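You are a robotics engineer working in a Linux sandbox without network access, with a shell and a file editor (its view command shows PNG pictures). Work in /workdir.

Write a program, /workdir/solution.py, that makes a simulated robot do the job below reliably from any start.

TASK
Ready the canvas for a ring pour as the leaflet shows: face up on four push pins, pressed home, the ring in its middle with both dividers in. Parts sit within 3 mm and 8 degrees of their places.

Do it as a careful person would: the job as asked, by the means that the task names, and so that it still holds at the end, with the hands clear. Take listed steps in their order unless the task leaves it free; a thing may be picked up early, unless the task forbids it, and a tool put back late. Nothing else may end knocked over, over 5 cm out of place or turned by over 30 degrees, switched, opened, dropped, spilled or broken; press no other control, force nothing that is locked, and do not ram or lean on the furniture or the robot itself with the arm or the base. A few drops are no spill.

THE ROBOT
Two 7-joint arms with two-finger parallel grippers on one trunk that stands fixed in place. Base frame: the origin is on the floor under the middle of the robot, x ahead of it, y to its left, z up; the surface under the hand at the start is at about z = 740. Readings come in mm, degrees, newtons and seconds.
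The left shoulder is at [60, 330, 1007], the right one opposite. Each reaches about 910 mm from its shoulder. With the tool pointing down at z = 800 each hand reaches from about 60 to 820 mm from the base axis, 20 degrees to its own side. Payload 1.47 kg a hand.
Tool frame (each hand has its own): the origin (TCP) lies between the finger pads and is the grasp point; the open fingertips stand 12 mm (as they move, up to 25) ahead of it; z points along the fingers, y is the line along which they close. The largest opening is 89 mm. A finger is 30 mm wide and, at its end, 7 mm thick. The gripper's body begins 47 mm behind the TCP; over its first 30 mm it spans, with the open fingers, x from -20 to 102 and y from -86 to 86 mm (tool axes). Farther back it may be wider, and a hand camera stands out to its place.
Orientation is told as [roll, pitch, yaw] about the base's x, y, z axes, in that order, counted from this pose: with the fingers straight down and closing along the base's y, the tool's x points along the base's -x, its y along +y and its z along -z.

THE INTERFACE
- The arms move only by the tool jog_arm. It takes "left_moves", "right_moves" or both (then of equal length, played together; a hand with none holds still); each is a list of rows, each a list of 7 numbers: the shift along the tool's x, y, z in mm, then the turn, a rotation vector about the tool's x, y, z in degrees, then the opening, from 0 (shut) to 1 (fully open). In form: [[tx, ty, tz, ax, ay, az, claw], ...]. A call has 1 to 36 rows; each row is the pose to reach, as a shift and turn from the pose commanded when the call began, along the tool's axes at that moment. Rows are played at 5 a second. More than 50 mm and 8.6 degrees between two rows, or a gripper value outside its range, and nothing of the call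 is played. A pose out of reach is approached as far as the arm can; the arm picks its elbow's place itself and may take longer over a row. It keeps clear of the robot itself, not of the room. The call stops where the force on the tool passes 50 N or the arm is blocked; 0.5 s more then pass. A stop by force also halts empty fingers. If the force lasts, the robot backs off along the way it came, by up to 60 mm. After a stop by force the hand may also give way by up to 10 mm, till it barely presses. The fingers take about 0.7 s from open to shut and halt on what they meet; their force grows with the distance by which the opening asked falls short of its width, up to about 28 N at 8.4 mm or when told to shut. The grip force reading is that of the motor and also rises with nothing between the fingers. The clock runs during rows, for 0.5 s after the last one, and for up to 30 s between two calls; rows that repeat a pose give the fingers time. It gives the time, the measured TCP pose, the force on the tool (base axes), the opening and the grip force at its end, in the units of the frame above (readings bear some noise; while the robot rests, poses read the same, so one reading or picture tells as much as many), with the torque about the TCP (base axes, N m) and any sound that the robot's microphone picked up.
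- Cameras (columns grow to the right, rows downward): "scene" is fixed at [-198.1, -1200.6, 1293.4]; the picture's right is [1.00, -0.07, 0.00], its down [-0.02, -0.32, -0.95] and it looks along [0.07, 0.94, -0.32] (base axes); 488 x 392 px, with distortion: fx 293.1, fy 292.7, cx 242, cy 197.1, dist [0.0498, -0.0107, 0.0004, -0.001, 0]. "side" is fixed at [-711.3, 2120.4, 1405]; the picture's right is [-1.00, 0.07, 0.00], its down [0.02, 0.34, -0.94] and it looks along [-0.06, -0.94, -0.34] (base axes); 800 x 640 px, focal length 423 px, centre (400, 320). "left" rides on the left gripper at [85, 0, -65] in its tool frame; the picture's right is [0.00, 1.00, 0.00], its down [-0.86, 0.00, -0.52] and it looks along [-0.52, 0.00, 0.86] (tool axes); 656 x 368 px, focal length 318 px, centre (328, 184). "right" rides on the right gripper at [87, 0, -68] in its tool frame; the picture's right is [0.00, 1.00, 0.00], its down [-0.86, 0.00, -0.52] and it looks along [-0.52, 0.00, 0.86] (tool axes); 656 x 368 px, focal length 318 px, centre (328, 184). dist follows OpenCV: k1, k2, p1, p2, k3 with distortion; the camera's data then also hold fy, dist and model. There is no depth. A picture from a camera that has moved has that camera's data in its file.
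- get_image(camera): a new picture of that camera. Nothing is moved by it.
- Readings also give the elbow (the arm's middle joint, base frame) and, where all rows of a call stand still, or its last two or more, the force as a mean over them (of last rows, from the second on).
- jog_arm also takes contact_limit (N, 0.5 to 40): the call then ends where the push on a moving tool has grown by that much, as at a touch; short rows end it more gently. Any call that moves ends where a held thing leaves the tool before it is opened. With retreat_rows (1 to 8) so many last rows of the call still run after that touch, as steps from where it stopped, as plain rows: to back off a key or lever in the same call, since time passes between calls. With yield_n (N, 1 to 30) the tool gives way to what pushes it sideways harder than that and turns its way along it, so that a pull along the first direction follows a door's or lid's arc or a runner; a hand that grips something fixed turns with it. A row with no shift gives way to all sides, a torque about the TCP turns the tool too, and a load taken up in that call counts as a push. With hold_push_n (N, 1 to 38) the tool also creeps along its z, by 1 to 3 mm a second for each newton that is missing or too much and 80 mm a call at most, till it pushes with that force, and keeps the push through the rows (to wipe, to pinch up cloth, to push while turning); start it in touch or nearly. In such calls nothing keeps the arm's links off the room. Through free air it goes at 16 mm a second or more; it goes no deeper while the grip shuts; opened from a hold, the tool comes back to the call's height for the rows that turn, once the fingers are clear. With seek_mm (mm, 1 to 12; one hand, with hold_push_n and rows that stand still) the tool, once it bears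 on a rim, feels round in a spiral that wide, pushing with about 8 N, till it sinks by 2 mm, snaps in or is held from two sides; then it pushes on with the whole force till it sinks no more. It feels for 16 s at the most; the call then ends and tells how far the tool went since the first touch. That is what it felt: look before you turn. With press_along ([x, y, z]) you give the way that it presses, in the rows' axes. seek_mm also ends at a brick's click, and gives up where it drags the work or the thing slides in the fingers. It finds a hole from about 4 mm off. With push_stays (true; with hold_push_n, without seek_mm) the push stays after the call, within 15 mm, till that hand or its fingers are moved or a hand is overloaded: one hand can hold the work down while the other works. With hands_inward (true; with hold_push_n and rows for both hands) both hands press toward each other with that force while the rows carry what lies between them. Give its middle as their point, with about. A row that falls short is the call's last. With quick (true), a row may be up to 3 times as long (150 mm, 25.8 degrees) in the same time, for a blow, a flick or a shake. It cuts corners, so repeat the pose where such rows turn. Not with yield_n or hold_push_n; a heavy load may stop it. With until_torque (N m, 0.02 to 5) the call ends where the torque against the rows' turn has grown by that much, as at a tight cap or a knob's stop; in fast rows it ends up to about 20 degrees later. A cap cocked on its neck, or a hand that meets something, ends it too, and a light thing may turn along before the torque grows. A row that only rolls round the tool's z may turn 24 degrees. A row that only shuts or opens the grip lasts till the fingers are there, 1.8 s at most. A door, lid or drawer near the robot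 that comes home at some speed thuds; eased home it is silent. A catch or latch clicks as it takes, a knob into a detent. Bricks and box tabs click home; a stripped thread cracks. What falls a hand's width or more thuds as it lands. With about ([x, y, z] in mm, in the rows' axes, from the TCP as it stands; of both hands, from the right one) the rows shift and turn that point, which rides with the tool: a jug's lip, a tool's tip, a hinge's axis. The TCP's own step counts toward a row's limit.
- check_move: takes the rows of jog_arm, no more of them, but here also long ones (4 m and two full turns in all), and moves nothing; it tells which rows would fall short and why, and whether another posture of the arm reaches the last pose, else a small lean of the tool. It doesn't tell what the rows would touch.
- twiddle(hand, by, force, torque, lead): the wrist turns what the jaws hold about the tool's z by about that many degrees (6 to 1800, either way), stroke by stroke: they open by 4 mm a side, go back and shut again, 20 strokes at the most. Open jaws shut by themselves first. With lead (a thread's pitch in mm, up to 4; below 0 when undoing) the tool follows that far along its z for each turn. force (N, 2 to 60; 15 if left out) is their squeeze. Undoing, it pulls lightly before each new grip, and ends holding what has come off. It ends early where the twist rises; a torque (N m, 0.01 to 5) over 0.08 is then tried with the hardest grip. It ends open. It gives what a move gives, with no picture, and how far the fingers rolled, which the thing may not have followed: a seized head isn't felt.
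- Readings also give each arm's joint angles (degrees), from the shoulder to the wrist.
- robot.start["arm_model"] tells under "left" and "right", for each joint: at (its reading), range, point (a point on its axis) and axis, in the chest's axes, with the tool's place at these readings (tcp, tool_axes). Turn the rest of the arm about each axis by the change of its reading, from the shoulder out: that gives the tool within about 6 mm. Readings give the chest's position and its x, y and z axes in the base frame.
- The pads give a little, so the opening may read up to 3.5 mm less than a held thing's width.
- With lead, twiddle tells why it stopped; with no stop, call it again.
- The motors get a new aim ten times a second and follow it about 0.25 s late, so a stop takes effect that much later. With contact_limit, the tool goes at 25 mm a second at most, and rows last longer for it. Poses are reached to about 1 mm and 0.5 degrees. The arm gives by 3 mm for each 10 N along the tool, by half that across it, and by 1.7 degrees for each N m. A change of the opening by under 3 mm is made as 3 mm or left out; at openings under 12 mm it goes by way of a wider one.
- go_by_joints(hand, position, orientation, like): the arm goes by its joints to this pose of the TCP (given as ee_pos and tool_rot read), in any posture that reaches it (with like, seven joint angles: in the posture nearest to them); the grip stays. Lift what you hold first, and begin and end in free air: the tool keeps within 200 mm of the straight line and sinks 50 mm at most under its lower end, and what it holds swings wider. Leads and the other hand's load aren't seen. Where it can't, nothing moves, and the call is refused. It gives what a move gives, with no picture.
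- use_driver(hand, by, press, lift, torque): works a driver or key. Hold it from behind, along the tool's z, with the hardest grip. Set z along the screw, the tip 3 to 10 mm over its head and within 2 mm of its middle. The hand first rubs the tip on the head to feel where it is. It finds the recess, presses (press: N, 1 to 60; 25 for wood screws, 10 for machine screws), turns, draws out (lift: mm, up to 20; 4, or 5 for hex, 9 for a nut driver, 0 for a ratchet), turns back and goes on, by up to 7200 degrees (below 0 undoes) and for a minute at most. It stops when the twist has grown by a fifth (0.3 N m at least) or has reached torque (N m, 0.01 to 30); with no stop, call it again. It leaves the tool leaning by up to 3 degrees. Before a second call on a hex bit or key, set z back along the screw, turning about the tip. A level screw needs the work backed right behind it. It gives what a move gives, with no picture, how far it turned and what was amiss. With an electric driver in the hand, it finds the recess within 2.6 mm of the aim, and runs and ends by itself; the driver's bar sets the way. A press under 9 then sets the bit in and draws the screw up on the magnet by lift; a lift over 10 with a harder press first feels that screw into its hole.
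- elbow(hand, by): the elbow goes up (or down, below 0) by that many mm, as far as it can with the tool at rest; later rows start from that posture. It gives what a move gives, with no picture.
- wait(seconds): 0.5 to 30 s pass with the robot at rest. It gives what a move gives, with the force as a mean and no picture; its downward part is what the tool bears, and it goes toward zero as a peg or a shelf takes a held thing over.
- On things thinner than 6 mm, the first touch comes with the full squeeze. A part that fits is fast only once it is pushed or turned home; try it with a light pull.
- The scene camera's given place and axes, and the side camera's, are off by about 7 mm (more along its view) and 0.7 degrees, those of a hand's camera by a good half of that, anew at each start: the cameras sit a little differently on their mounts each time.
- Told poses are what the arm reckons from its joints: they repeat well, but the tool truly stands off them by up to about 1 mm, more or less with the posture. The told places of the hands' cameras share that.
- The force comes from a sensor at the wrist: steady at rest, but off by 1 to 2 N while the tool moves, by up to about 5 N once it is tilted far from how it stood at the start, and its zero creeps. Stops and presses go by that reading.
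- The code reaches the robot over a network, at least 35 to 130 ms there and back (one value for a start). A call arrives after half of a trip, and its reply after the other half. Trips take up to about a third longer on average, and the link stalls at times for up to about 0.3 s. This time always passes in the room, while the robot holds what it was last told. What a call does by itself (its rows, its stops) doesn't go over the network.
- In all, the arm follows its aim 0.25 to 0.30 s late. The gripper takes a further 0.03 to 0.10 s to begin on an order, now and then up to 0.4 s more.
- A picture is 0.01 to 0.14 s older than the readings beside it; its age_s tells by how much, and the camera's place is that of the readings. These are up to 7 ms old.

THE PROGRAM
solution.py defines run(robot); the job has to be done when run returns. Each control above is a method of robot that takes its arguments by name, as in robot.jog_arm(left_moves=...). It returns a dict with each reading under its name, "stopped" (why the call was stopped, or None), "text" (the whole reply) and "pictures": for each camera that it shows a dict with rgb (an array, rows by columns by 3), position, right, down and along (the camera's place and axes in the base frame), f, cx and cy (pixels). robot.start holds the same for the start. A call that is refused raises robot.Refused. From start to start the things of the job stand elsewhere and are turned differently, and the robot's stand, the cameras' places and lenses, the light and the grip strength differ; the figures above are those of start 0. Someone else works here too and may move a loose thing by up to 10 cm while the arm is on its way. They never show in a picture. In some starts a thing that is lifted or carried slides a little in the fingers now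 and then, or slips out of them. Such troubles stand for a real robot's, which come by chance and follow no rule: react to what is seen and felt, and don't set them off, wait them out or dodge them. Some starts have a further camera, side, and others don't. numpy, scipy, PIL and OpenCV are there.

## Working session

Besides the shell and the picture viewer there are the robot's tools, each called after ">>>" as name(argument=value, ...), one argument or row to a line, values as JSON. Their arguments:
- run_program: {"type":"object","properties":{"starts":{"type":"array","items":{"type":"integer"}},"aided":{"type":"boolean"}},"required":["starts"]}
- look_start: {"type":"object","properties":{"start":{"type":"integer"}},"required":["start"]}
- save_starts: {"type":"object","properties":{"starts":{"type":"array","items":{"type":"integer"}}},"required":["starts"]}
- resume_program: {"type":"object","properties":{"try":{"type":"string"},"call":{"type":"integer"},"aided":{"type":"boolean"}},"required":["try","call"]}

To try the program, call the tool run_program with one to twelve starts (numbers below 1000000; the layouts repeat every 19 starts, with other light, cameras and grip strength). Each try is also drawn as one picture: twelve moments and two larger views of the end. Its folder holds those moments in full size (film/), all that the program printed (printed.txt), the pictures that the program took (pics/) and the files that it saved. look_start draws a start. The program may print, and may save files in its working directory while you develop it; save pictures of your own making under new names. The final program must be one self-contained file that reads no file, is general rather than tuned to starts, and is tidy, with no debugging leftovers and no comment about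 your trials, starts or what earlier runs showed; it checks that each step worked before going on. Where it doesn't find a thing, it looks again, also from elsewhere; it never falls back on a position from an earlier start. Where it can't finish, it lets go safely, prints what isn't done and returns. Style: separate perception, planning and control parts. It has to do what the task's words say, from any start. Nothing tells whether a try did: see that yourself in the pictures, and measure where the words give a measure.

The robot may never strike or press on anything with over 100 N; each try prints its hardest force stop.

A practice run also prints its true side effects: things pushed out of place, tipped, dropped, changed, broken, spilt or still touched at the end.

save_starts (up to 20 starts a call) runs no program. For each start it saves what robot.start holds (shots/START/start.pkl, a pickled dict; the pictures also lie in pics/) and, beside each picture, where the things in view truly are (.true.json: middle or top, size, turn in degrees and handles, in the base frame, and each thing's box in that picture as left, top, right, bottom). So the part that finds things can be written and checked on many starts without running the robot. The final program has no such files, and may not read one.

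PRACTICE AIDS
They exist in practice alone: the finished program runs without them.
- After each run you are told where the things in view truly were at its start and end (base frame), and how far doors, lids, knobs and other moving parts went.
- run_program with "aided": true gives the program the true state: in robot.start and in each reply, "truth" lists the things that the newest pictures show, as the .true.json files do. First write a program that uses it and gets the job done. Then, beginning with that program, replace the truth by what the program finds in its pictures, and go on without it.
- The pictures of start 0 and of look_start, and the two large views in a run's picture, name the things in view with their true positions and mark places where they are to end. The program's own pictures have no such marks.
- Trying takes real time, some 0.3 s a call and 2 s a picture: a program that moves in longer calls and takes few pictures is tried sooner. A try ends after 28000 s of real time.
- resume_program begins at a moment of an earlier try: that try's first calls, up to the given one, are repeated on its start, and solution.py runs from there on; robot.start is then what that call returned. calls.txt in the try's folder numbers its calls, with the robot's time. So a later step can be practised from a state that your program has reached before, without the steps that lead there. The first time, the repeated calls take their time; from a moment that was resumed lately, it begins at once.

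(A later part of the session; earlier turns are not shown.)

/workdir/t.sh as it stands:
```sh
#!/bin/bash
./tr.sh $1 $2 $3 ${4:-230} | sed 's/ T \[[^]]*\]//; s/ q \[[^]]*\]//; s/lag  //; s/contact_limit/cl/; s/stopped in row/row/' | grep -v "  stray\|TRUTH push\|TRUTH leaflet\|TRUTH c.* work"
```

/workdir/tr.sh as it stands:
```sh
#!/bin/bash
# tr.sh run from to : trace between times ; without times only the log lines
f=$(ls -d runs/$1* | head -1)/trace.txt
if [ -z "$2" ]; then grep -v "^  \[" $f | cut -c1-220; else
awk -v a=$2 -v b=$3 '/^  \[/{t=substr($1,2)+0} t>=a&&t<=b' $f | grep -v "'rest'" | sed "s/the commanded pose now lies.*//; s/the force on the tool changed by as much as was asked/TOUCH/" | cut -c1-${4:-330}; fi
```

```bash
cd /workdir && ./t.sh 017_start20 795 860 200 | grep -v "TRUTH p.* div\|TRUTH teal\|TRUTH pour"; ./tr.sh 017_start20 | grep "^canvas" | awk '$3>0.6' | cut -c1-110 | sed 's/\([0-9]\.[0-9][0-9]\)[0-9]*/\1/g' | sed -n '2,9p;$p'; grep -h "passes\|50 N\|force on the tool passed" runs/017_start24/trace.txt | cut -c1-330
```

```text
  [797.2] l n36  at [482.7, 178.0, 865.0] [-68.4, 0.2, -9.8] F [1.3, 1.0, -2.1] w 26.5 0.2 
MISS what the left hand held has slipped out
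   TRUTH primed canvas [456.0, 74.0, 813.0] -105.0 156 [763.0, 863.0]
  [802.4] l n6  at [482.6, 178.2, 864.7] [-68.3, 0.2, -9.9] F [1.2, 1.2, -1.8] w 26.5 0.2 
  [803.9] l n4  at [482.6, 178.2, 864.7] [-68.3, 0.2, -9.9] F [1.1, 1.4, -1.8] w 26.5 0.3 
  [805.3] l n4  at [489.5, 219.3, 881.1] [-68.3, 0.2, -9.8] F [1.2, 0.9, -1.2] w 26.5 0.0 heard: thud
  [807.2] r n6  at [380.6, -338.9, 1060.4] [0.4, 9.8, -179.6] F [-0.7, 0.3, -0.5] w 43.6 0.0 
  [808.7] r n4  at [380.6, -338.9, 1060.4] [0.4, 9.8, -179.6] F [-0.7, 0.2, -0.7] w 43.6 0.1 
  [810.1] l n4  at [489.8, 219.8, 950.6] [-68.2, 0.2, -9.8] F [1.0, 1.1, -1.4] w 26.5 0.0 
  [816.4] l n28  at [401.0, 464.1, 1039.8] [14.6, -1.4, -148.1] F [0.9, 0.2, -0.9] w 26.5 0.1 
  [819.3] l n11  at [381.4, 520.5, 1059.7] [0.3, 9.9, 179.7] F [0.8, 0.0, -0.7] w 26.5 0.1 
  [823.0] r n15  at [433.7, 90.8, 1072.2] [0.2, 30.7, -179.9] F [-0.7, 0.3, -0.9] w 88.7 0.1 
canvas False 0.372702956199646 [199.36  99.01 764.  ] 0.0 0.0
canvas True 0.9881762862205505 [457.51  91.74 786.05] -14.339250765609897 1.0
  [828.1] r n15  at [379.7, -339.4, 1059.7] [0.1, 10.1, -179.8] F [-0.6, 0.1, -0.8] w 88.7 0.1 
  [832.0] l n16  at [456.6, 91.3, 950.7] [0.1, 0.1, 165.5] F [0.5, 0.2, -0.5] w 70.4 0.0 
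  [833.5] l n4  at [456.7, 91.3, 840.2] [0.1, 0.1, 165.5] F [0.9, 0.1, -0.7] w 70.4 0.1 
  [836.8] l n15 {'cl': 2.0} at [457.1, 91.4, 804.6] [0.0, 0.1, 165.5] F [0.7, 0.5, 0.0] w 70.4 0.4 row 14 (left hand):
  [838.9] l n7 {'hold_push_n': 5.0} at [466.7, 89.5, 804.5] [0.0, 0.1, 179.9] F [-1.1, -0.1, 4.4] w 70.7 0.6 
  [840.4] l n4  at [467.9, 90.5, 848.6] [0.0, 0.1, -180.0] F [0.5, 0.0, -0.8] w 70.4 0.0 
  [842.2] l n6  at [466.9, 90.8, 949.3] [0.0, 0.1, -179.9] F [0.4, 0.0, -0.9] w 70.4 0.0 
  [846.1] l n16  at [379.7, 521.7, 1059.5] [0.3, 9.9, -180.0] F [0.7, 0.0, -0.8] w 70.4 0.0 
  [849.8] r n15  at [433.1, 91.3, 1073.2] [0.3, 30.9, -179.9] F [-0.8, 0.5, -0.4] w 88.7 0.1 
canvas False 0.3717588186264038 [199.43 101.7  764.  ] 0.0 0.0
canvas True 0.9883328080177307 [461.5   89.27 786.05] -12.207584141658353 1.0
  [854.9] r n15  at [379.6, -339.5, 1060.0] [0.1, 10.0, -179.7] F [-0.5, 0.2, -0.6] w 88.7 0.0 
  [859.0] l n16  at [462.9, 89.9, 949.6] [0.2, 0.2, 168.2] F [0.5, 0.3, -1.1] w 70.4 0.0 
canvas True 0.98 [457.51  91.74 786.05] -14.33 1.0
canvas True 0.98 [461.5   89.27 786.05] -12.20 1.0
canvas True 0.98 [462.2   89.31 786.05] -12.12 1.0
canvas True 0.98 [462.25  89.22 786.05] -12.08 1.0
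canvas True 0.98 [463.79  89.01 786.05] -11.62 1.0
canvas True 0.98 [464.34  88.87 786.05] -11.58 1.0
canvas True 0.98 [467.59  89.04 786.05] -10.43 1.0
canvas True 0.99 [467.79  88.91 786.05] -10.32 1.0
canvas True 0.99 [468.74  89.6  786.05] -9.67 1.0
  [2057.4] l n4  at [392.8, -14.7, 813.8] [-0.4, 0.4, 8.0] F [0.3, 0.3, 0.7] T [-0.02, 0.04, -0.03] w 0.0 17.0 q [69, 16, -24, 125, 11, 39, -134] lag  stops so far: 1, the hardest at 50 N | stopped in row 1 (left hand): the force on the tool passed its limit at 50 N (the readings are from after the stop); the commanded pose is n
  [2058.9] l n4  at [393.2, -14.8, 814.3] [-0.5, 0.4, 8.1] F [0.5, 0.4, 0.6] T [-0.05, 0.07, -0.04] w 0.0 17.3 q [69, 16, -24, 125, 11, 39, -134] lag  stops so far: 1, the hardest at 50 N
  [2060.5] l n0 {'rest': 1.0} at [393.2, -14.8, 814.3] [-0.5, 0.4, 8.1] F [0.6, 0.3, 0.6] T [-0.03, 0.08, -0.04] w 0.0 16.9 q [69, 16, -24, 125, 11, 39, -134] lag [ 0.4 -0.1  0.5] stops so far: 1, the hardest at 50 N
  [2062.2] l n0 {'rest': 1.0} at [393.2, -14.8, 814.3] [-0.5, 0.4, 8.1] F [0.5, 0.1, 0.7] T [0.01, 0.08, -0.04] w 0.0 17.1 q [69, 16, -24, 125, 11, 39, -134] lag [ 0.4 -0.1  0.5] stops so far: 1, the hardest at 50 N
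  [2064.0] l n6  at [393.2, -14.8, 814.3] [-0.5, 0.4, 8.1] F [0.6, 0.1, 0.9] T [0.0, 0.08, -0.04] w 0.0 16.6 q [69, 16, -24, 125, 11, 39, -134] lag  stops so far: 1, the hardest at 50 N
  [2065.5] l n4  at [393.2, -14.8, 814.3] [-0.5, 0.4, 8.1] F [0.5, 0.2, 0.7] T [-0.02, 0.07, -0.04] w 0.0 17.3 q [69, 16, -24, 125, 11, 39, -134] lag  stops so far: 1, the hardest at 50 N
  [2066.9] l n4  at [394.0, -14.5, 860.1] [-0.5, 0.3, 8.1] F [0.4, 0.3, 0.8] T [-0.02, 0.06, -0.04] w 0.0 17.4 q [69, 10, -24, 123, 7, 46, -131] lag  stops so far: 1, the hardest at 50 N
  [2068.8] r n6  at [381.5, -490.9, 1062.7] [0.0, 10.0, -179.1] F [1.0, 0.5, 0.8] T [-0.1, 0.17, -0.04] w 88.8 0.0 q [-34, -30, 3, 132, 7, 70, -33] lag  stops so far: 1, the hardest at 50 N
  [2070.2] r n4  at [381.4, -491.0, 1062.5] [0.0, 10.0, -179.1] F [1.1, 0.4, 0.8] T [-0.09, 0.18, -0.04] w 88.8 0.2 q [-34, -30, 3, 132, 7, 70, -33] lag  stops so far: 1, the hardest at 50 N
  [2071.9] l n5  at [392.8, -14.5, 951.0] [-0.5, 0.3, 8.1] F [0.5, 0.2, 0.7] T [-0.02, 0.07, -0.05] w 0.0 17.1 q [69, 2, -23, 116, 1, 60, -127] lag  stops so far: 1, the hardest at 50 N
  [2077.9] l n27  at [381.2, 319.8, 1045.7] [-3.2, 8.3, 156.9] F [0.4, 0.0, 0.6] T [0.02, 0.06, -0.03] w 0.0 17.1 q [27, -41, -19, 139, -15, 72, -6] lag  stops so far: 1, the hardest at 50 N
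  [2080.2] l n8  at [379.5, 371.7, 1060.7] [0.3, 10.1, -180.0] F [0.8, 0.0, 0.6] T [0.03, 0.12, -0.04] w 0.0 17.1 q [20, -42, -20, 137, -14, 73, 6] lag  stops so far: 1, the hardest at 50 N
  [2082.4] r n0 {'unwind': array([ 21., -36.,   7., 142., -13.,  47.,  35.])} at [431.2, -167.7, 1075.4] [0.2, 31.1, 179.8] F [1.0, 0.5, 0.7] T [-0.1, 0.18, -0.06] w 88.8 0.0 q [20, -35, 8, 141, -13, 46, 34] lag [ 50.7 321.9  13.7] stops so far: 1, the hardest at 50 N
  [2083.2] r n1  at [432.5, -169.2, 1076.6] [0.1, 31.1, -179.7] F [1.0, 0.5, 0.7] T [-0.1, 0.19, -0.07] w 88.8 0.1 q [20, -35, 7, 141, -12, 46, 33] lag  stops so far: 1, the hardest at 50 N
  [2084.3] r n0 {'rest': 0.5} at [432.4, -169.2, 1076.6] [0.1, 31.1, -179.7] F [0.9, 0.5, 0.6] T [-0.09, 0.16, -0.07] w 88.8 0.1 q [20, -35, 7, 141, -12, 46, 33] lag [ 0.73 -0.68  0.61] stops so far: 1, the hardest at 50 N
  [2086.8] r n8  at [420.5, -27.2, 926.9] [-0.1, 5.1, -179.8] F [1.3, 0.7, 0.8] T [-0.13, 0.2, -0.04] w 88.8 0.2 q [24, 0, 16, 124, -4, 51, 43] lag  stops so far: 1, the hardest at 50 N
  [2087.9] r n0 {'rest': 0.5} at [420.3, -27.4, 926.8] [-0.2, 5.1, -179.8] F [1.0, 0.6, 0.9] T [-0.12, 0.16, -0.04] w 88.8 0.1 q [24, 0, 16, 124, -4, 51, 43] lag [-1.15 -0.68  0.69] stops so far: 1, the hardest at 50 N
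  [2092.4] r n19  at [404.3, -44.2, 927.6] [0.3, 4.6, 90.3] F [1.0, 0.7, 0.8] T [-0.12, 0.15, -0.05] w 88.8 0.0 q [24, 0, 16, 122, -4, 60, 133] lag  stops so far: 1, the hardest at 50 N
  [2093.5] r n0 {'rest': 0.5} at [404.3, -44.1, 927.5] [0.3, 4.6, 90.3] F [1.1, 0.7, 1.0] T [-0.13, 0.16, -0.05] w 88.8 0.0 q [24, 0, 16, 122, -4, 60, 133] lag [-0.13 -0.36  1.39] stops so far: 1, the hardest at 50 N
  [2099.7] r n27  at [403.5, -16.4, 927.1] [-2.0, 2.8, -121.4] F [1.1, 0.6, 0.8] T [-0.13, 0.15, -0.03] w 88.8 0.2 q [23, 0, 17, 124, 3, 53, -19] lag  stops so far: 1, the hardest at 50 N
  [2102.3] r n10  at [403.8, -10.5, 927.3] [-0.2, 5.1, -89.6] F [1.0, 0.6, 0.7] T [-0.13, 0.15, -0.02] w 88.8 0.0 q [23, 0, 17, 124, 5, 52, -52] lag  stops so far: 1, the hardest at 50 N
  [2103.4] r n0 {'rest': 0.5} at [403.8, -10.1, 927.3] [-0.2, 5.1, -89.7] F [1.0, 0.5, 0.8] T [-0.11, 0.15, -0.02] w 88.8 0.1 q [23, 0, 17, 124, 5, 52, -51] lag [-0.63 -0.39  1.19] stops so far: 1, the hardest at 50 N
  [2105.1] r n2  at [403.4, -10.4, 952.3] [-0.2, 5.1, -89.7] F [1.1, 0.6, 0.8] T [-0.14, 0.17, -0.02] w 88.8 0.0 q [23, -1, 17, 122, 5, 56, -52] lag  stops so far: 1, the hardest at 50 N
  [2109.5] r n19  at [381.5, -489.9, 1061.3] [-0.1, 10.1, -179.5] F [0.9, 0.6, 0.8] T [-0.12, 0.15, -0.05] w 88.8 0.1 q [-12, -31, -12, 132, -2, 69, -24] lag  stops so far: 1, the hardest at 50 N
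  [2115.4] l n26  at [392.6, 39.9, 969.4] [-0.7, -1.2, 34.3] F [0.8, -0.2, 1.1] T [0.05, 0.11, -0.03] w 60.4 0.0 q [66, -6, -24, 123, -4, 61, -101] lag  stops so far: 1, the hardest at 50 N
  [2117.8] l n9  at [395.0, -23.6, 951.3] [-0.3, 0.4, 6.2] F [0.4, 0.3, 0.8] T [-0.03, 0.06, -0.04] w 60.4 0.0 q [67, 4, -21, 114, 2, 61, -129] lag  stops so far: 1, the hardest at 50 N
  [2119.3] l n4  at [394.8, -23.0, 843.0] [-0.3, 0.4, 6.3] F [0.3, 0.4, 1.2] T [-0.03, 0.03, -0.04] w 60.4 0.0 q [70, 14, -24, 122, 9, 44, -133] lag  stops so far: 1, the hardest at 50 N
  [2120.1] l n1  at [394.3, -24.2, 833.6] [0.2, 0.3, 6.8] F [0.4, 0.2, 0.7] T [0.0, 0.05, -0.03] w 60.4 0.1 q [70, 15, -24, 122, 9, 43, -133] lag  stops so far: 1, the hardest at 50 N
  [2120.9] l n1  at [394.8, -23.5, 824.9] [0.3, 0.8, 6.3] F [0.5, 0.3, 0.9] T [-0.02, 0.06, -0.03] w 60.4 0.1 q [69, 16, -23, 122, 10, 43, -134] lag  stops so far: 1, the hardest at 50 N
  [2122.4] l n4 {'contact_limit': 4.0} at [393.7, -22.5, 812.4] [0.3, 0.8, 6.3] F [0.5, -0.1, 0.9] T [0.03, 0.06, -0.03] w 60.4 0.2 q [69, 17, -23, 123, 11, 41, -135] lag  stops so far: 1, the hardest at 50 N
  [2124.6] l n8 {'contact_limit': 2.0} at [393.9, -23.1, 807.3] [0.3, 0.8, 6.3] F [0.3, 0.1, 1.6] T [0.03, 0.02, -0.03] w 60.4 0.1 q [68, 18, -22, 123, 11, 40, -135] lag  stops so far: 1, the hardest at 50 N | stopped in row 8 (left hand): the force on the tool changed by as much as was asked; the commanded pose now lies on the 
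  [2125.4] l n1  at [393.8, -23.0, 808.3] [0.3, 0.8, 6.3] F [0.4, 0.2, 0.9] T [-0.01, 0.06, -0.03] w 60.4 0.1 q [68, 18, -22, 123, 11, 40, -135] lag  stops so far: 1, the hardest at 50 N
  [2127.8] l n4  at [394.6, -23.9, 812.4] [0.2, 0.5, 6.2] F [0.0, 1.1, 8.9] T [0.0, -0.07, -0.03] w 0.0 17.2 q [68, 18, -22, 123, 11, 41, -135] lag  stops so far: 1, the hardest at 50 N
  [2129.4] l n0 {'rest': 1.0} at [394.6, -23.9, 812.4] [0.1, 0.5, 6.2] F [-0.1, 1.0, 8.8] T [0.0, -0.09, -0.03] w 0.0 17.3 q [68, 18, -22, 123, 11, 41, -135] lag [ 0.69 -0.8   3.6 ] stops so far: 1, the hardest at 50 N
  [2131.1] l n0 {'rest': 1.0} at [394.6, -23.9, 812.4] [0.1, 0.5, 6.2] F [-0.1, 1.0, 8.7] T [-0.01, -0.09, -0.03] w 0.0 16.9 q [68, 18, -22, 123, 11, 41, -135] lag [ 0.69 -0.8   3.6 ] stops so far: 1, the hardest at 50 N
  [2132.9] l n6  at [394.3, -23.7, 812.6] [0.2, 0.5, 6.2] F [0.5, 0.2, 2.3] T [-0.04, 0.01, -0.05] w 0.0 17.1 q [68, 17, -22, 123, 10, 41, -135] lag  stops so far: 1, the hardest at 50 N
  [2134.4] l n4  at [394.4, -23.7, 812.7] [0.2, 0.5, 6.2] F [0.1, 0.4, 1.7] T [-0.02, 0.01, -0.04] w 0.0 17.4 q [68, 17, -22, 123, 10, 41, -135] lag  stops so far: 1, the hardest at 50 N
  [2135.4] l n4  at [395.0, -23.7, 838.9] [0.0, 0.4, 6.2] F [0.9, -0.1, 1.1] T [0.02, 0.11, -0.04] w 0.0 17.7 q [69, 14, -23, 122, 8, 44, -133] lag  stops so far: 1, the hardest at 50 N | stopped in row 3 (left hand): the held thing left the tool; the commanded pose is now the measured one
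  [2137.3] r n6  at [383.9, -490.9, 1061.2] [0.0, 10.1, -178.9] F [0.9, 0.7, 0.9] T [-0.14, 0.16, -0.05] w 88.8 0.0 q [-12, -31, -13, 132, -2, 69, -24] lag  stops so far: 1, the hardest at 50 N
  [2138.7] r n4  at [383.9, -490.9, 1061.2] [0.0, 10.1, -178.9] F [0.9, 0.7, 0.9] T [-0.14, 0.15, -0.06] w 88.8 0.1 q [-12, -31, -13, 132, -2, 69, -24] lag  stops so far: 1, the hardest at 50 N
  [2140.6] l n6  at [394.7, -23.4, 951.1] [-0.1, 0.3, 6.2] F [0.5, 0.1, 0.7] T [-0.01, 0.06, -0.04] w 0.0 17.8 q [68, 4, -22, 114, 2, 61, -129] lag  stops so far: 1, the hardest at 50 N
  [2146.4] l n26  at [382.1, 308.2, 1042.7] [-3.8, 7.4, 151.6] F [0.6, 0.1, 0.6] T [0.01, 0.08, -0.04] w 0.0 17.9 q [30, -40, -19, 139, -15, 72, -9] lag  stops so far: 1, the hardest at 50 N
  [2148.9] l n9  at [380.3, 371.8, 1060.2] [0.2, 10.0, 179.9] F [0.6, -0.1, 0.5] T [0.04, 0.08, -0.03] w 0.0 18.1 q [19, -42, -20, 137, -14, 73, 6] lag  stops so far: 1, the hardest at 50 N
  [2151.9] r n12  at [429.9, -168.5, 1076.1] [0.1, 30.9, -179.5] F [1.0, 0.4, 0.5] T [-0.08, 0.17, -0.06] w 88.8 0.0 q [-3, -40, 26, 141, 8, 46, 17] lag  stops so far: 1, the hardest at 50 N
  [2153.1] r n0 {'rest': 0.5} at [429.8, -168.9, 1076.0] [0.1, 30.9, -179.5] F [1.1, 0.5, 0.6] T [-0.1, 0.18, -0.07] w 88.8 0.0 q [-3, -40, 26, 141, 8, 46, 17] lag [-1.87 -0.38  0.01] stops so far: 1, the hardest at 50 N
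  [2155.3] r n7  at [420.0, -37.1, 926.3] [0.0, 5.3, -179.4] F [1.2, 0.4, 0.8] T [-0.09, 0.18, -0.03] w 88.8 0.0 q [-7, -1, 48, 126, -2, 50, 41] lag  stops so far: 1, the hardest at 50 N
  [2156.3] r n0 {'rest': 0.5} at [419.8, -37.6, 926.2] [0.0, 5.4, -179.4] F [1.1, 0.7, 0.8] T [-0.13, 0.17, -0.04] w 88.8 0.0 q [-7, -2, 48, 126, -2, 50, 41] lag [-2.25 -0.51  0.09] stops so far: 1, the hardest at 50 N
  [2160.9] r n19  at [402.7, -55.0, 926.3] [0.0, 4.9, 90.6] F [1.3, 0.7, 0.9] T [-0.13, 0.18, -0.05] w 88.8 0.0 q [-7, -1, 48, 124, -3, 59, 131] lag  stops so far: 1, the hardest at 50 N
  [2162.0] r n0 {'rest': 0.5} at [402.8, -54.9, 926.4] [0.0, 4.9, 90.7] F [1.4, 0.7, 0.9] T [-0.14, 0.2, -0.05] w 88.8 0.1 q [-7, -1, 48, 124, -3, 59, 131] lag [-2.23 -0.79  0.29] stops so far: 1, the hardest at 50 N
  [2168.2] r n27  at [402.9, -27.0, 926.3] [-1.8, 3.0, -121.1] F [1.3, 0.6, 0.8] T [-0.14, 0.18, -0.02] w 88.8 0.0 q [-2, -1, 42, 125, 4, 53, -21] lag  stops so far: 1, the hardest at 50 N
  [2170.8] r n10  at [402.7, -20.5, 926.3] [0.0, 5.0, -89.6] F [1.2, 1.0, 0.3] T [-0.19, 0.17, -0.01] w 88.8 0.1 q [-1, -1, 41, 126, 6, 52, -53] lag  stops so far: 1, the hardest at 50 N
  [2171.9] r n0 {'rest': 0.5} at [402.4, -20.6, 926.2] [0.0, 5.0, -89.7] F [1.2, 0.6, 0.6] T [-0.14, 0.17, -0.01] w 88.8 0.1 q [-1, -1, 41, 126, 6, 52, -53] lag [-2.63 -0.52  0.09] stops so far: 1, the hardest at 50 N
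  [2173.6] r n2  at [402.1, -21.1, 951.8] [0.0, 5.0, -89.7] F [1.3, 0.8, 0.6] T [-0.17, 0.19, -0.02] w 88.8 0.1 q [-1, -3, 40, 123, 7, 56, -54] lag  stops so far: 1, the hardest at 50 N
  [2178.1] r n19  at [381.5, -489.8, 1061.1] [-0.3, 10.1, -179.4] F [1.2, 0.7, 0.8] T [-0.14, 0.19, -0.05] w 88.8 0.1 q [-39, -31, 7, 132, 10, 70, -36] lag  stops so far: 1, the hardest at 50 N
  [2183.9] l n26  at [393.7, 31.0, 969.1] [-0.7, -1.1, 34.2] F [0.7, 0.0, 0.8] T [0.02, 0.09, -0.03] w 60.1 0.0 q [66, -5, -23, 122, -3, 61, -101] lag  stops so far: 1, the hardest at 50 N
  [2186.4] l n9  at [395.2, -34.7, 951.3] [0.1, 0.5, 5.9] F [0.8, 0.3, 1.0] T [-0.01, 0.11, -0.03] w 60.1 0.1 q [67, 6, -21, 112, 2, 62, -129] lag  stops so far: 1, the hardest at 50 N
  [2187.8] l n4  at [395.4, -34.4, 843.2] [0.2, 0.5, 5.9] F [0.4, 0.0, 0.9] T [0.02, 0.04, -0.02] w 60.1 0.0 q [68, 15, -22, 120, 8, 45, -133] lag  stops so far: 1, the hardest at 50 N
  [2188.7] l n1  at [395.8, -34.9, 832.6] [0.1, 0.5, 5.8] F [0.5, 0.1, 1.0] T [0.0, 0.06, -0.03] w 60.1 0.1 q [68, 16, -21, 120, 9, 44, -133] lag  stops so far: 1, the hardest at 50 N
  [2189.5] l n1  at [396.0, -34.1, 824.9] [0.1, 0.5, 6.4] F [0.2, 0.2, 0.8] T [-0.01, 0.02, -0.02] w 60.1 0.0 q [67, 17, -21, 121, 9, 43, -133] lag  stops so far: 1, the hardest at 50 N
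  [2191.2] l n5 {'contact_limit': 4.0} at [395.6, -34.3, 812.8] [0.1, 0.5, 6.4] F [0.4, -0.1, 0.7] T [0.04, 0.05, -0.03] w 60.1 0.1 q [67, 19, -20, 121, 10, 41, -133] lag  stops so far: 1, the hardest at 50 N
< truncated lines 97-198 >
... 44, 12] lag  stops so far: 1, the hardest at 50 N
  [2401.0] l n1  at [408.8, -33.9, 825.5] [0.3, 0.0, 138.9] F [0.8, 0.1, 1.2] T [0.02, 0.08, -0.03] w 60.4 0.0 q [20, 19, 26, 119, -11, 43, 13] lag  stops so far: 1, the hardest at 50 N
  [2402.7] l n5 {'contact_limit': 4.0} at [408.0, -33.2, 812.1] [0.3, 0.0, 138.9] F [0.8, 0.2, 0.9] T [0.01, 0.09, -0.02] w 60.4 0.0 q [21, 20, 25, 120, -13, 41, 14] lag  stops so far: 1, the hardest at 50 N
  [2404.8] l n8 {'contact_limit': 2.0} at [407.9, -33.6, 807.1] [0.3, 0.0, 138.9] F [0.7, 0.2, 1.3] T [0.0, 0.04, -0.04] w 60.4 0.2 q [21, 21, 25, 120, -13, 41, 14] lag  stops so far: 1, the hardest at 50 N | stopped in row 8 (left hand): the force on the tool changed by as much as was asked; the commanded pose now lies on the r
  [2405.7] l n1  at [408.1, -33.5, 808.0] [0.3, 0.0, 138.9] F [0.7, 0.4, 0.8] T [-0.02, 0.08, -0.03] w 60.4 0.0 q [21, 21, 25, 120, -13, 41, 14] lag  stops so far: 1, the hardest at 50 N
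  [2407.9] l n4  at [410.1, -33.5, 812.4] [0.5, 0.2, 139.0] F [1.0, 2.2, 8.1] T [0.01, 0.01, -0.03] w 0.0 17.3 q [21, 21, 25, 119, -12, 41, 13] lag  stops so far: 1, the hardest at 50 N
  [2409.5] l n0 {'rest': 1.0} at [410.0, -33.8, 812.4] [0.6, 0.2, 139.0] F [1.0, 1.6, 8.0] T [0.03, 0.03, -0.03] w 0.0 16.8 q [21, 21, 25, 119, -12, 41, 13] lag [ 2.09 -0.21  3.8 ] stops so far: 1, the hardest at 50 N
  [2411.2] l n0 {'rest': 1.0} at [409.9, -34.0, 812.4] [0.6, 0.2, 138.9] F [0.9, 1.2, 7.9] T [0.05, 0.03, -0.03] w 0.0 16.8 q [21, 21, 25, 119, -12, 41, 13] lag [ 1.99 -0.41  3.8 ] stops so far: 1, the hardest at 50 N
  [2413.0] l n6  at [410.1, -34.1, 812.3] [0.7, 0.0, 138.9] F [0.6, 0.3, 1.5] T [-0.04, 0.04, -0.03] w 0.0 17.5 q [20, 21, 25, 119, -12, 41, 13] lag  stops so far: 1, the hardest at 50 N
  [2413.6] l n4  at [410.1, -34.1, 812.3] [0.7, 0.0, 138.9] F [0.3, 0.3, 1.3] T [0.0, 0.02, -0.03] w 0.0 16.4 q [20, 21, 25, 119, -12, 41, 13] lag  stops so far: 1, the hardest at 50 N | stopped in row 1 (left hand): the held thing left the tool; the commanded pose is now the measured one
  [2415.1] l n4  at [410.2, -34.1, 812.3] [0.7, 0.0, 138.9] F [0.4, 0.6, 1.2] T [-0.03, 0.04, -0.03] w 0.0 16.5 q [20, 21, 25, 119, -12, 41, 13] lag  stops so far: 1, the hardest at 50 N
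  [2416.5] l n4  at [410.6, -33.8, 857.7] [0.7, 0.0, 139.0] F [0.7, 0.2, 0.8] T [0.0, 0.07, -0.04] w 0.0 16.9 q [19, 16, 27, 117, -9, 48, 11] lag  stops so far: 1, the hardest at 50 N
  [2418.3] r n6  at [382.1, -489.1, 1059.0] [-0.3, 9.9, -179.9] F [0.7, 0.6, 0.7] T [-0.13, 0.1, -0.06] w 88.4 0.0 q [-12, -31, -13, 132, -2, 69, -23] lag  stops so far: 1, the hardest at 50 N
  [2419.8] r n4  at [382.1, -489.1, 1059.1] [-0.3, 9.9, -179.9] F [0.6, 0.6, 0.6] T [-0.14, 0.09, -0.06] w 88.4 0.2 q [-12, -31, -13, 132, -2, 69, -23] lag  stops so far: 1, the hardest at 50 N
  [2421.4] l n5  at [409.7, -34.1, 951.2] [0.6, 0.0, 139.0] F [0.5, 0.4, 0.4] T [-0.03, 0.05, -0.03] w 0.0 17.0 q [18, 8, 28, 110, -3, 61, 7] lag  stops so far: 1, the hardest at 50 N
  [2425.1] l n15  at [379.2, 371.7, 1061.4] [-0.2, 10.1, -179.8] F [0.4, 0.6, 0.8] T [-0.04, 0.04, -0.04] w 0.0 16.0 q [-4, -39, -3, 138, -1, 71, -6] lag  stops so far: 1, the hardest at 50 N
  [2428.1] r n12  at [432.3, -168.8, 1075.4] [-0.2, 31.0, 179.8] F [0.6, 0.5, 0.3] T [-0.11, 0.1, -0.08] w 88.4 0.1 q [-3, -40, 26, 141, 7, 46, 18] lag  stops so far: 1, the hardest at 50 N
  [2429.2] r n0 {'rest': 0.5} at [432.2, -169.0, 1075.8] [-0.3, 31.0, 179.8] F [0.5, 0.7, 0.5] T [-0.13, 0.09, -0.08] w 88.4 0.1 q [-3, -40, 26, 141, 7, 46, 18] lag [ 0.53 -0.48 -0.19] stops so far: 1, the hardest at 50 N
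  [2431.4] r n7  at [415.1, -52.3, 926.4] [-0.3, 4.8, -179.8] F [0.7, 0.9, 0.7] T [-0.18, 0.11, -0.05] w 88.8 0.1 q [-6, -5, 44, 129, 1, 50, 37] lag  stops so far: 1, the hardest at 50 N
  [2432.5] r n0 {'rest': 0.5} at [415.3, -52.8, 926.6] [-0.3, 4.9, -179.8] F [0.8, 0.9, 0.6] T [-0.16, 0.12, -0.05] w 88.8 0.0 q [-6, -5, 44, 129, 1, 50, 37] lag [ 0.59 -0.09  0.49] stops so far: 1, the hardest at 50 N
  [2437.1] r n19  at [397.9, -70.3, 926.8] [0.2, 4.6, 89.9] F [0.7, 0.9, 0.7] T [-0.17, 0.09, -0.06] w 88.4 0.0 q [-10, -5, 49, 127, 0, 59, 127] lag  stops so far: 1, the hardest at 50 N
  [2438.2] r n0 {'rest': 0.5} at [397.9, -70.1, 927.0] [0.1, 4.6, 90.0] F [0.6, 0.8, 0.7] T [-0.15, 0.07, -0.06] w 88.4 0.0 q [-10, -5, 49, 127, 0, 59, 127] lag [ 0.21 -0.38  0.89] stops so far: 1, the hardest at 50 N
  [2444.4] r n27  at [397.9, -41.9, 926.7] [-1.9, 2.9, -121.4] F [0.9, 0.7, 0.7] T [-0.15, 0.12, -0.05] w 88.8 0.0 q [0, -4, 37, 128, 7, 53, -24] lag  stops so far: 1, the hardest at 50 N
  [2447.0] r n10  at [397.7, -35.0, 926.8] [-0.1, 5.1, -89.8] F [0.6, 0.7, 0.7] T [-0.16, 0.06, -0.04] w 88.4 0.0 q [3, -4, 35, 128, 8, 52, -56] lag  stops so far: 1, the hardest at 50 N
  [2448.1] r n0 {'rest': 0.5} at [397.7, -35.1, 926.8] [-0.1, 5.1, -89.9] F [0.6, 0.7, 0.7] T [-0.16, 0.07, -0.05] w 88.4 0.0 q [3, -4, 35, 128, 8, 52, -56] lag [0.01 0.59 0.69] stops so far: 1, the hardest at 50 N
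  [2449.8] r n2  at [397.9, -36.0, 952.2] [-0.1, 5.1, -89.9] F [0.7, 0.8, 0.5] T [-0.17, 0.09, -0.05] w 88.4 0.0 q [-2, -7, 40, 126, 10, 56, -57] lag  stops so far: 1, the hardest at 50 N
  [2454.2] r n19  at [380.9, -489.6, 1060.2] [-0.2, 9.9, 180.0] F [0.9, 1.1, 0.5] T [-0.21, 0.12, -0.08] w 88.4 0.0 q [-36, -30, 5, 132, 8, 70, -33] lag  stops so far: 1, the hardest at 50 N
  [2460.6] l n28  at [390.0, -44.5, 951.1] [-0.3, 0.4, -41.7] F [0.4, 0.0, 0.7] T [0.03, 0.04, -0.03] w 60.4 0.0 q [-61, -25, 100, 110, 27, 67, 166] lag  stops so far: 1, the hardest at 50 N
  [2462.0] l n4  at [390.7, -43.8, 843.2] [-0.3, 0.5, -41.7] F [0.3, 0.0, 0.9] T [0.03, 0.02, -0.02] w 60.1 0.2 q [-69, -36, 110, 117, 42, 57, 157] lag  stops so far: 1, the hardest at 50 N
  [2462.9] l n1  at [389.5, -43.6, 833.4] [-0.3, 0.4, -41.8] F [0.5, 0.2, 0.9] T [0.01, 0.04, -0.03] w 60.4 0.1 q [-69, -37, 111, 117, 43, 56, 157] lag  stops so far: 1, the hardest at 50 N
  [2463.8] l n1  at [389.9, -43.6, 824.7] [-0.3, 0.4, -41.2] F [0.8, 0.2, 1.0] T [0.01, 0.08, -0.03] w 60.1 0.0 q [-70, -38, 112, 117, 44, 55, 156] lag  stops so far: 1, the hardest at 50 N
  [2465.3] l n4 {'contact_limit': 4.0} at [390.5, -43.6, 812.9] [-0.3, 0.4, -41.3] F [0.4, 0.1, 1.2] T [0.02, 0.02, -0.03] w 60.1 0.0 q [-72, -38, 115, 117, 45, 53, 156] lag  stops so far: 1, the hardest at 50 N
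  [2467.4] l n8 {'contact_limit': 2.0} at [390.2, -44.4, 807.2] [-0.3, 0.4, -41.3] F [0.6, 0.4, 1.2] T [-0.03, 0.07, -0.03] w 60.4 0.0 q [-72, -39, 115, 117, 45, 53, 156] lag  stops so far: 1, the hardest at 50 N | stopped in row 8 (left hand): the force on the tool changed by as much as was asked; the commanded pose now lies on
  [2468.3] l n1  at [390.2, -44.4, 808.2] [-0.3, 0.4, -41.3] F [0.6, 0.2, 1.0] T [0.0, 0.07, -0.03] w 60.4 0.1 q [-72, -39, 115, 117, 45, 53, 156] lag  stops so far: 1, the hardest at 50 N
  [2474.5] l n4  at [391.9, -44.9, 812.7] [-0.4, -0.3, -41.4] F [0.9, 1.3, 9.5] T [0.04, 0.09, -0.04] w 4.0 1.7 q [-72, -38, 115, 118, 45, 52, 155] lag  stops so far: 1, the hardest at 50 N
  [2476.1] l n0 {'rest': 1.0} at [391.9, -45.0, 812.7] [-0.4, -0.3, -41.4] F [1.1, 1.2, 9.4] T [0.03, 0.12, -0.04] w 4.0 2.1 q [-72, -38, 115, 118, 45, 52, 155] lag [ 1.69 -0.6   4.  ] stops so far: 1, the hardest at 50 N
  [2477.8] l n0 {'rest': 1.0} at [391.9, -45.1, 812.7] [-0.4, -0.3, -41.4] F [0.9, 1.3, 9.5] T [-0.01, 0.1, -0.04] w 4.0 1.4 q [-72, -38, 115, 118, 45, 52, 155] lag [ 1.69 -0.7   4.  ] stops so far: 1, the hardest at 50 N
  [2479.9] l n6  at [391.9, -45.2, 812.9] [-0.4, -0.1, -41.5] F [0.4, 0.2, 1.0] T [0.0, 0.03, -0.03] w 0.0 18.8 q [-72, -38, 115, 117, 45, 53, 155] lag  stops so far: 1, the hardest at 50 N | stopped in row 6 (left hand): the held thing left the tool; the commanded pose is now the measured one
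  [2481.3] l n4  at [391.9, -45.2, 812.9] [-0.4, -0.1, -41.5] F [0.5, 0.2, 1.1] T [0.01, 0.05, -0.03] w 0.0 18.4 q [-72, -38, 115, 117, 45, 53, 155] lag  stops so far: 1, the hardest at 50 N
  [2482.8] l n4  at [392.3, -44.3, 858.1] [-0.4, -0.1, -41.5] F [0.9, 0.6, 0.8] T [-0.04, 0.1, -0.03] w 0.0 18.4 q [-67, -35, 108, 116, 40, 58, 158] lag  stops so far: 1, the hardest at 50 N
  [2484.7] r n6  at [381.8, -489.3, 1059.0] [-0.1, 9.9, -179.9] F [0.7, 1.1, 0.5] T [-0.2, 0.11, -0.08] w 88.4 0.0 q [-35, -30, 5, 132, 8, 70, -33] lag  stops so far: 1, the hardest at 50 N
  [2486.1] r n4  at [381.8, -489.3, 1059.1] [-0.1, 9.9, -179.9] F [0.7, 1.1, 0.5] T [-0.21, 0.11, -0.08] w 88.4 0.0 q [-35, -30, 5, 132, 8, 70, -33] lag  stops so far: 1, the hardest at 50 N
  [2487.8] l n5  at [392.0, -44.3, 951.3] [-0.4, -0.2, -41.5] F [0.7, 0.2, 0.8] T [0.02, 0.08, -0.03] w 0.0 18.8 q [-60, -29, 97, 110, 32, 69, 163] lag  stops so far: 1, the hardest at 50 N
  [2494.0] l n28  at [380.5, 371.5, 1060.2] [0.1, 10.1, -179.8] F [0.6, 0.1, 0.9] T [0.03, 0.07, -0.03] w 0.0 18.8 q [-6, -39, -1, 138, 0, 71, -7] lag  stops so far: 1, the hardest at 50 N
  [2496.2] r n0 {'unwind': array([ 21., -36.,   7., 142., -13.,  47.,  35.])} at [431.9, -168.1, 1076.0] [-0.1, 31.1, -179.9] F [0.9, 1.2, 0.5] T [-0.19, 0.13, -0.14] w 88.8 0.1 q [19, -35, 8, 141, -12, 46, 33] lag [ 50.9 321.1  15.7] stops so far: 1, the hardest at 50 N
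  [2497.1] r n1  at [431.9, -169.3, 1076.0] [0.0, 31.1, -179.9] F [0.6, 1.0, 0.4] T [-0.17, 0.1, -0.13] w 88.8 0.0 q [19, -35, 8, 141, -12, 46, 33] lag  stops so far: 1, the hardest at 50 N
  [2498.2] r n0 {'rest': 0.5} at [431.8, -169.2, 1076.0] [0.0, 31.1, -179.9] F [0.6, 0.9, 0.3] T [-0.15, 0.09, -0.12] w 88.8 0.1 q [19, -35, 8, 141, -12, 46, 33] lag [ 0.13 -0.68  0.01] stops so far: 1, the hardest at 50 N
  [2500.6] r n7  at [404.6, -65.4, 925.5] [0.2, 4.8, 179.9] F [0.7, 0.8, 0.1] T [-0.16, 0.11, -0.06] w 88.4 0.0 q [24, -6, 14, 132, -1, 50, 39] lag  stops so far: 1, the hardest at 50 N
  [2501.6] r n0 {'rest': 0.5} at [404.8, -65.7, 925.7] [0.2, 4.7, 179.8] F [0.8, 1.0, 0.5] T [-0.2, 0.11, -0.06] w 88.8 0.1 q [24, -6, 14, 132, -1, 50, 39] lag [-0.21 -0.22 -0.41] stops so far: 1, the hardest at 50 N
  [2506.2] r n19  at [387.6, -83.1, 925.7] [0.1, 5.1, 89.9] F [0.9, 1.0, 0.2] T [-0.19, 0.12, -0.08] w 88.4 0.0 q [18, -6, 20, 130, -2, 59, 129] lag  stops so far: 1, the hardest at 50 N
  [2507.3] r n0 {'rest': 0.5} at [387.6, -83.1, 925.9] [0.1, 5.1, 90.0] F [0.9, 1.1, 0.4] T [-0.2, 0.12, -0.07] w 88.4 0.0 q [18, -6, 20, 130, -2, 59, 129] lag [-0.39 -0.6  -0.21] stops so far: 1, the hardest at 50 N
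  [2513.5] r n27  at [387.3, -55.2, 926.0] [-1.7, 2.7, -121.6] F [0.8, 1.0, 0.4] T [-0.19, 0.11, -0.05] w 88.8 0.1 q [26, -6, 11, 131, 4, 53, -22] lag  stops so far: 1, the hardest at 50 N
  [2516.2] r n10  at [388.1, -48.7, 926.5] [-0.2, 4.9, -90.2] F [0.9, 1.1, 0.4] T [-0.19, 0.11, -0.05] w 88.4 0.0 q [28, -6, 10, 131, 6, 51, -55] lag  stops so far: 1, the hardest at 50 N
  [2517.3] r n0 {'rest': 0.5} at [387.7, -48.9, 926.4] [-0.2, 4.9, -90.3] F [0.5, 1.0, 0.4] T [-0.19, 0.06, -0.05] w 88.8 0.0 q [28, -6, 10, 131, 6, 51, -55] lag [-0.29 -0.44  0.29] stops so far: 1, the hardest at 50 N
  [2519.0] r n2  at [388.1, -49.5, 951.4] [-0.2, 4.9, -90.3] F [0.9, 0.9, 0.2] T [-0.18, 0.11, -0.06] w 88.4 0.0 q [28, -8, 9, 129, 6, 56, -54] lag  stops so far: 1, the hardest at 50 N
  [2523.5] r n19  at [378.0, -489.2, 1061.5] [0.1, 10.1, 179.9] F [0.6, 1.0, 0.4] T [-0.18, 0.1, -0.08] w 88.4 0.0 q [-7, -33, -16, 132, -5, 70, -20] lag  stops so far: 1, the hardest at 50 N
  [2529.7] l n28  at [381.0, -56.4, 950.8] [-0.4, 0.7, -42.6] F [0.6, 0.4, 1.2] T [-0.01, 0.04, -0.03] w 60.4 0.0 q [-60, -29, 99, 108, 31, 69, 165] lag  stops so far: 1, the hardest at 50 N
  [2531.2] l n4  at [381.0, -55.6, 842.7] [-0.4, 0.8, -42.7] F [0.8, 0.4, 1.2] T [-0.02, 0.08, -0.03] w 60.4 0.1 q [-69, -36, 112, 116, 41, 57, 159] lag  stops so far: 1, the hardest at 50 N
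  [2532.2] l n1  at [379.8, -58.0, 832.8] [-0.6, 0.1, -42.8] F [0.9, -0.2, 0.9] T [0.07, 0.11, -0.04] w 60.4 0.0 q [-69, -36, 113, 116, 42, 55, 158] lag  stops so far: 1, the hardest at 50 N
  [2533.1] l n1  at [380.2, -56.9, 825.8] [-0.2, 0.4, -42.8] F [0.5, 0.3, 1.1] T [-0.01, 0.05, -0.03] w 60.4 0.1 q [-70, -37, 113, 116, 43, 55, 157] lag  stops so far: 1, the hardest at 50 N
  [2534.7] l n5 {'contact_limit': 4.0} at [380.3, -57.2, 812.7] [-0.2, 0.4, -42.8] F [0.6, 0.4, 1.3] T [-0.02, 0.06, -0.03] w 60.4 0.1 q [-71, -39, 115, 117, 45, 53, 156] lag  stops so far: 1, the hardest at 50 N
  [2537.0] l n8 {'contact_limit': 2.0} at [380.0, -57.1, 807.2] [-0.1, 0.4, -42.8] F [0.3, 0.4, 1.8] T [-0.01, 0.05, -0.03] w 60.4 0.0 q [-71, -39, 116, 117, 45, 53, 156] lag  stops so far: 1, the hardest at 50 N | stopped in row 8 (left hand): the force on the tool changed by as much as was asked; the commanded pose now lies on
  [2537.8] l n1  at [379.9, -57.1, 808.0] [-0.2, 0.4, -42.8] F [0.8, 0.4, 1.4] T [0.0, 0.09, -0.03] w 60.4 0.1 q [-71, -39, 116, 117, 45, 53, 156] lag  stops so far: 1, the hardest at 50 N
  [2540.1] l n4  at [381.9, -57.3, 812.4] [-0.1, 0.2, -43.1] F [2.0, 1.0, 8.4] T [-0.01, 0.02, -0.02] w 0.0 17.0 q [-71, -39, 115, 117, 45, 53, 156] lag  stops so far: 1, the hardest at 50 N
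  [2541.7] l n0 {'rest': 1.0} at [381.8, -57.4, 812.4] [-0.1, 0.2, -43.1] F [1.7, 1.1, 8.2] T [-0.03, 0.0, -0.02] w 0.0 16.8 q [-71, -39, 115, 117, 45, 53, 156] lag [ 1.78 -0.3   3.7 ] stops so far: 1, the hardest at 50 N
  [2543.4] l n0 {'rest': 1.0} at [381.7, -57.4, 812.4] [-0.1, 0.2, -43.1] F [1.5, 0.8, 8.4] T [0.01, 0.0, -0.02] w 0.0 17.0 q [-71, -39, 115, 117, 45, 53, 156] lag [ 1.68 -0.3   3.7 ] stops so far: 1, the hardest at 50 N
  [2545.2] l n6  at [381.6, -57.5, 812.7] [-0.1, 0.4, -43.1] F [0.7, 0.3, 2.0] T [-0.01, 0.06, -0.03] w 0.0 16.5 q [-71, -39, 115, 116, 45, 54, 156] lag  stops so far: 1, the hardest at 50 N
  [2546.7] l n4  at [381.7, -57.5, 812.7] [-0.1, 0.4, -43.1] F [0.6, 0.4, 1.6] T [-0.01, 0.1, -0.03] w 0.0 17.1 q [-71, -39, 115, 116, 45, 54, 156] lag  stops so far: 1, the hardest at 50 N
  [2547.6] l n4  at [381.7, -57.5, 835.1] [-0.1, 0.3, -43.1] F [0.3, -0.2, 1.0] T [0.06, 0.03, -0.04] w 0.0 17.5 q [-69, -37, 112, 116, 43, 56, 157] lag  stops so far: 1, the hardest at 50 N | stopped in row 3 (left hand): the held thing left the tool; the commanded pose is now the measured one
  [2549.5] r n6  at [377.0, -488.7, 1061.5] [0.2, 10.1, 180.0] F [0.5, 1.1, 0.2] T [-0.2, 0.08, -0.09] w 88.4 0.1 q [-7, -33, -16, 133, -5, 70, -20] lag  stops so far: 1, the hardest at 50 N
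  [2550.9] r n4  at [377.0, -488.7, 1061.5] [0.2, 10.1, 180.0] F [0.5, 1.0, 0.2] T [-0.19, 0.07, -0.08] w 88.4 0.1 q [-7, -33, -16, 133, -5, 70, -20] lag  stops so far: 1, the hardest at 50 N
  [2552.8] l n6  at [381.9, -57.8, 951.4] [-0.1, 0.3, -43.1] F [0.6, 0.3, 0.7] T [0.0, 0.07, -0.04] w 0.0 17.4 q [-60, -30, 98, 108, 31, 69, 164] lag  stops so far: 1, the hardest at 50 N
  [2559.0] l n28  at [381.1, 371.7, 1060.7] [0.2, 10.1, -179.9] F [0.5, 0.3, 0.8] T [0.0, 0.06, -0.04] w 0.0 17.3 q [-6, -39, -1, 138, 0, 71, -7] lag  stops so far: 1, the hardest at 50 N
```

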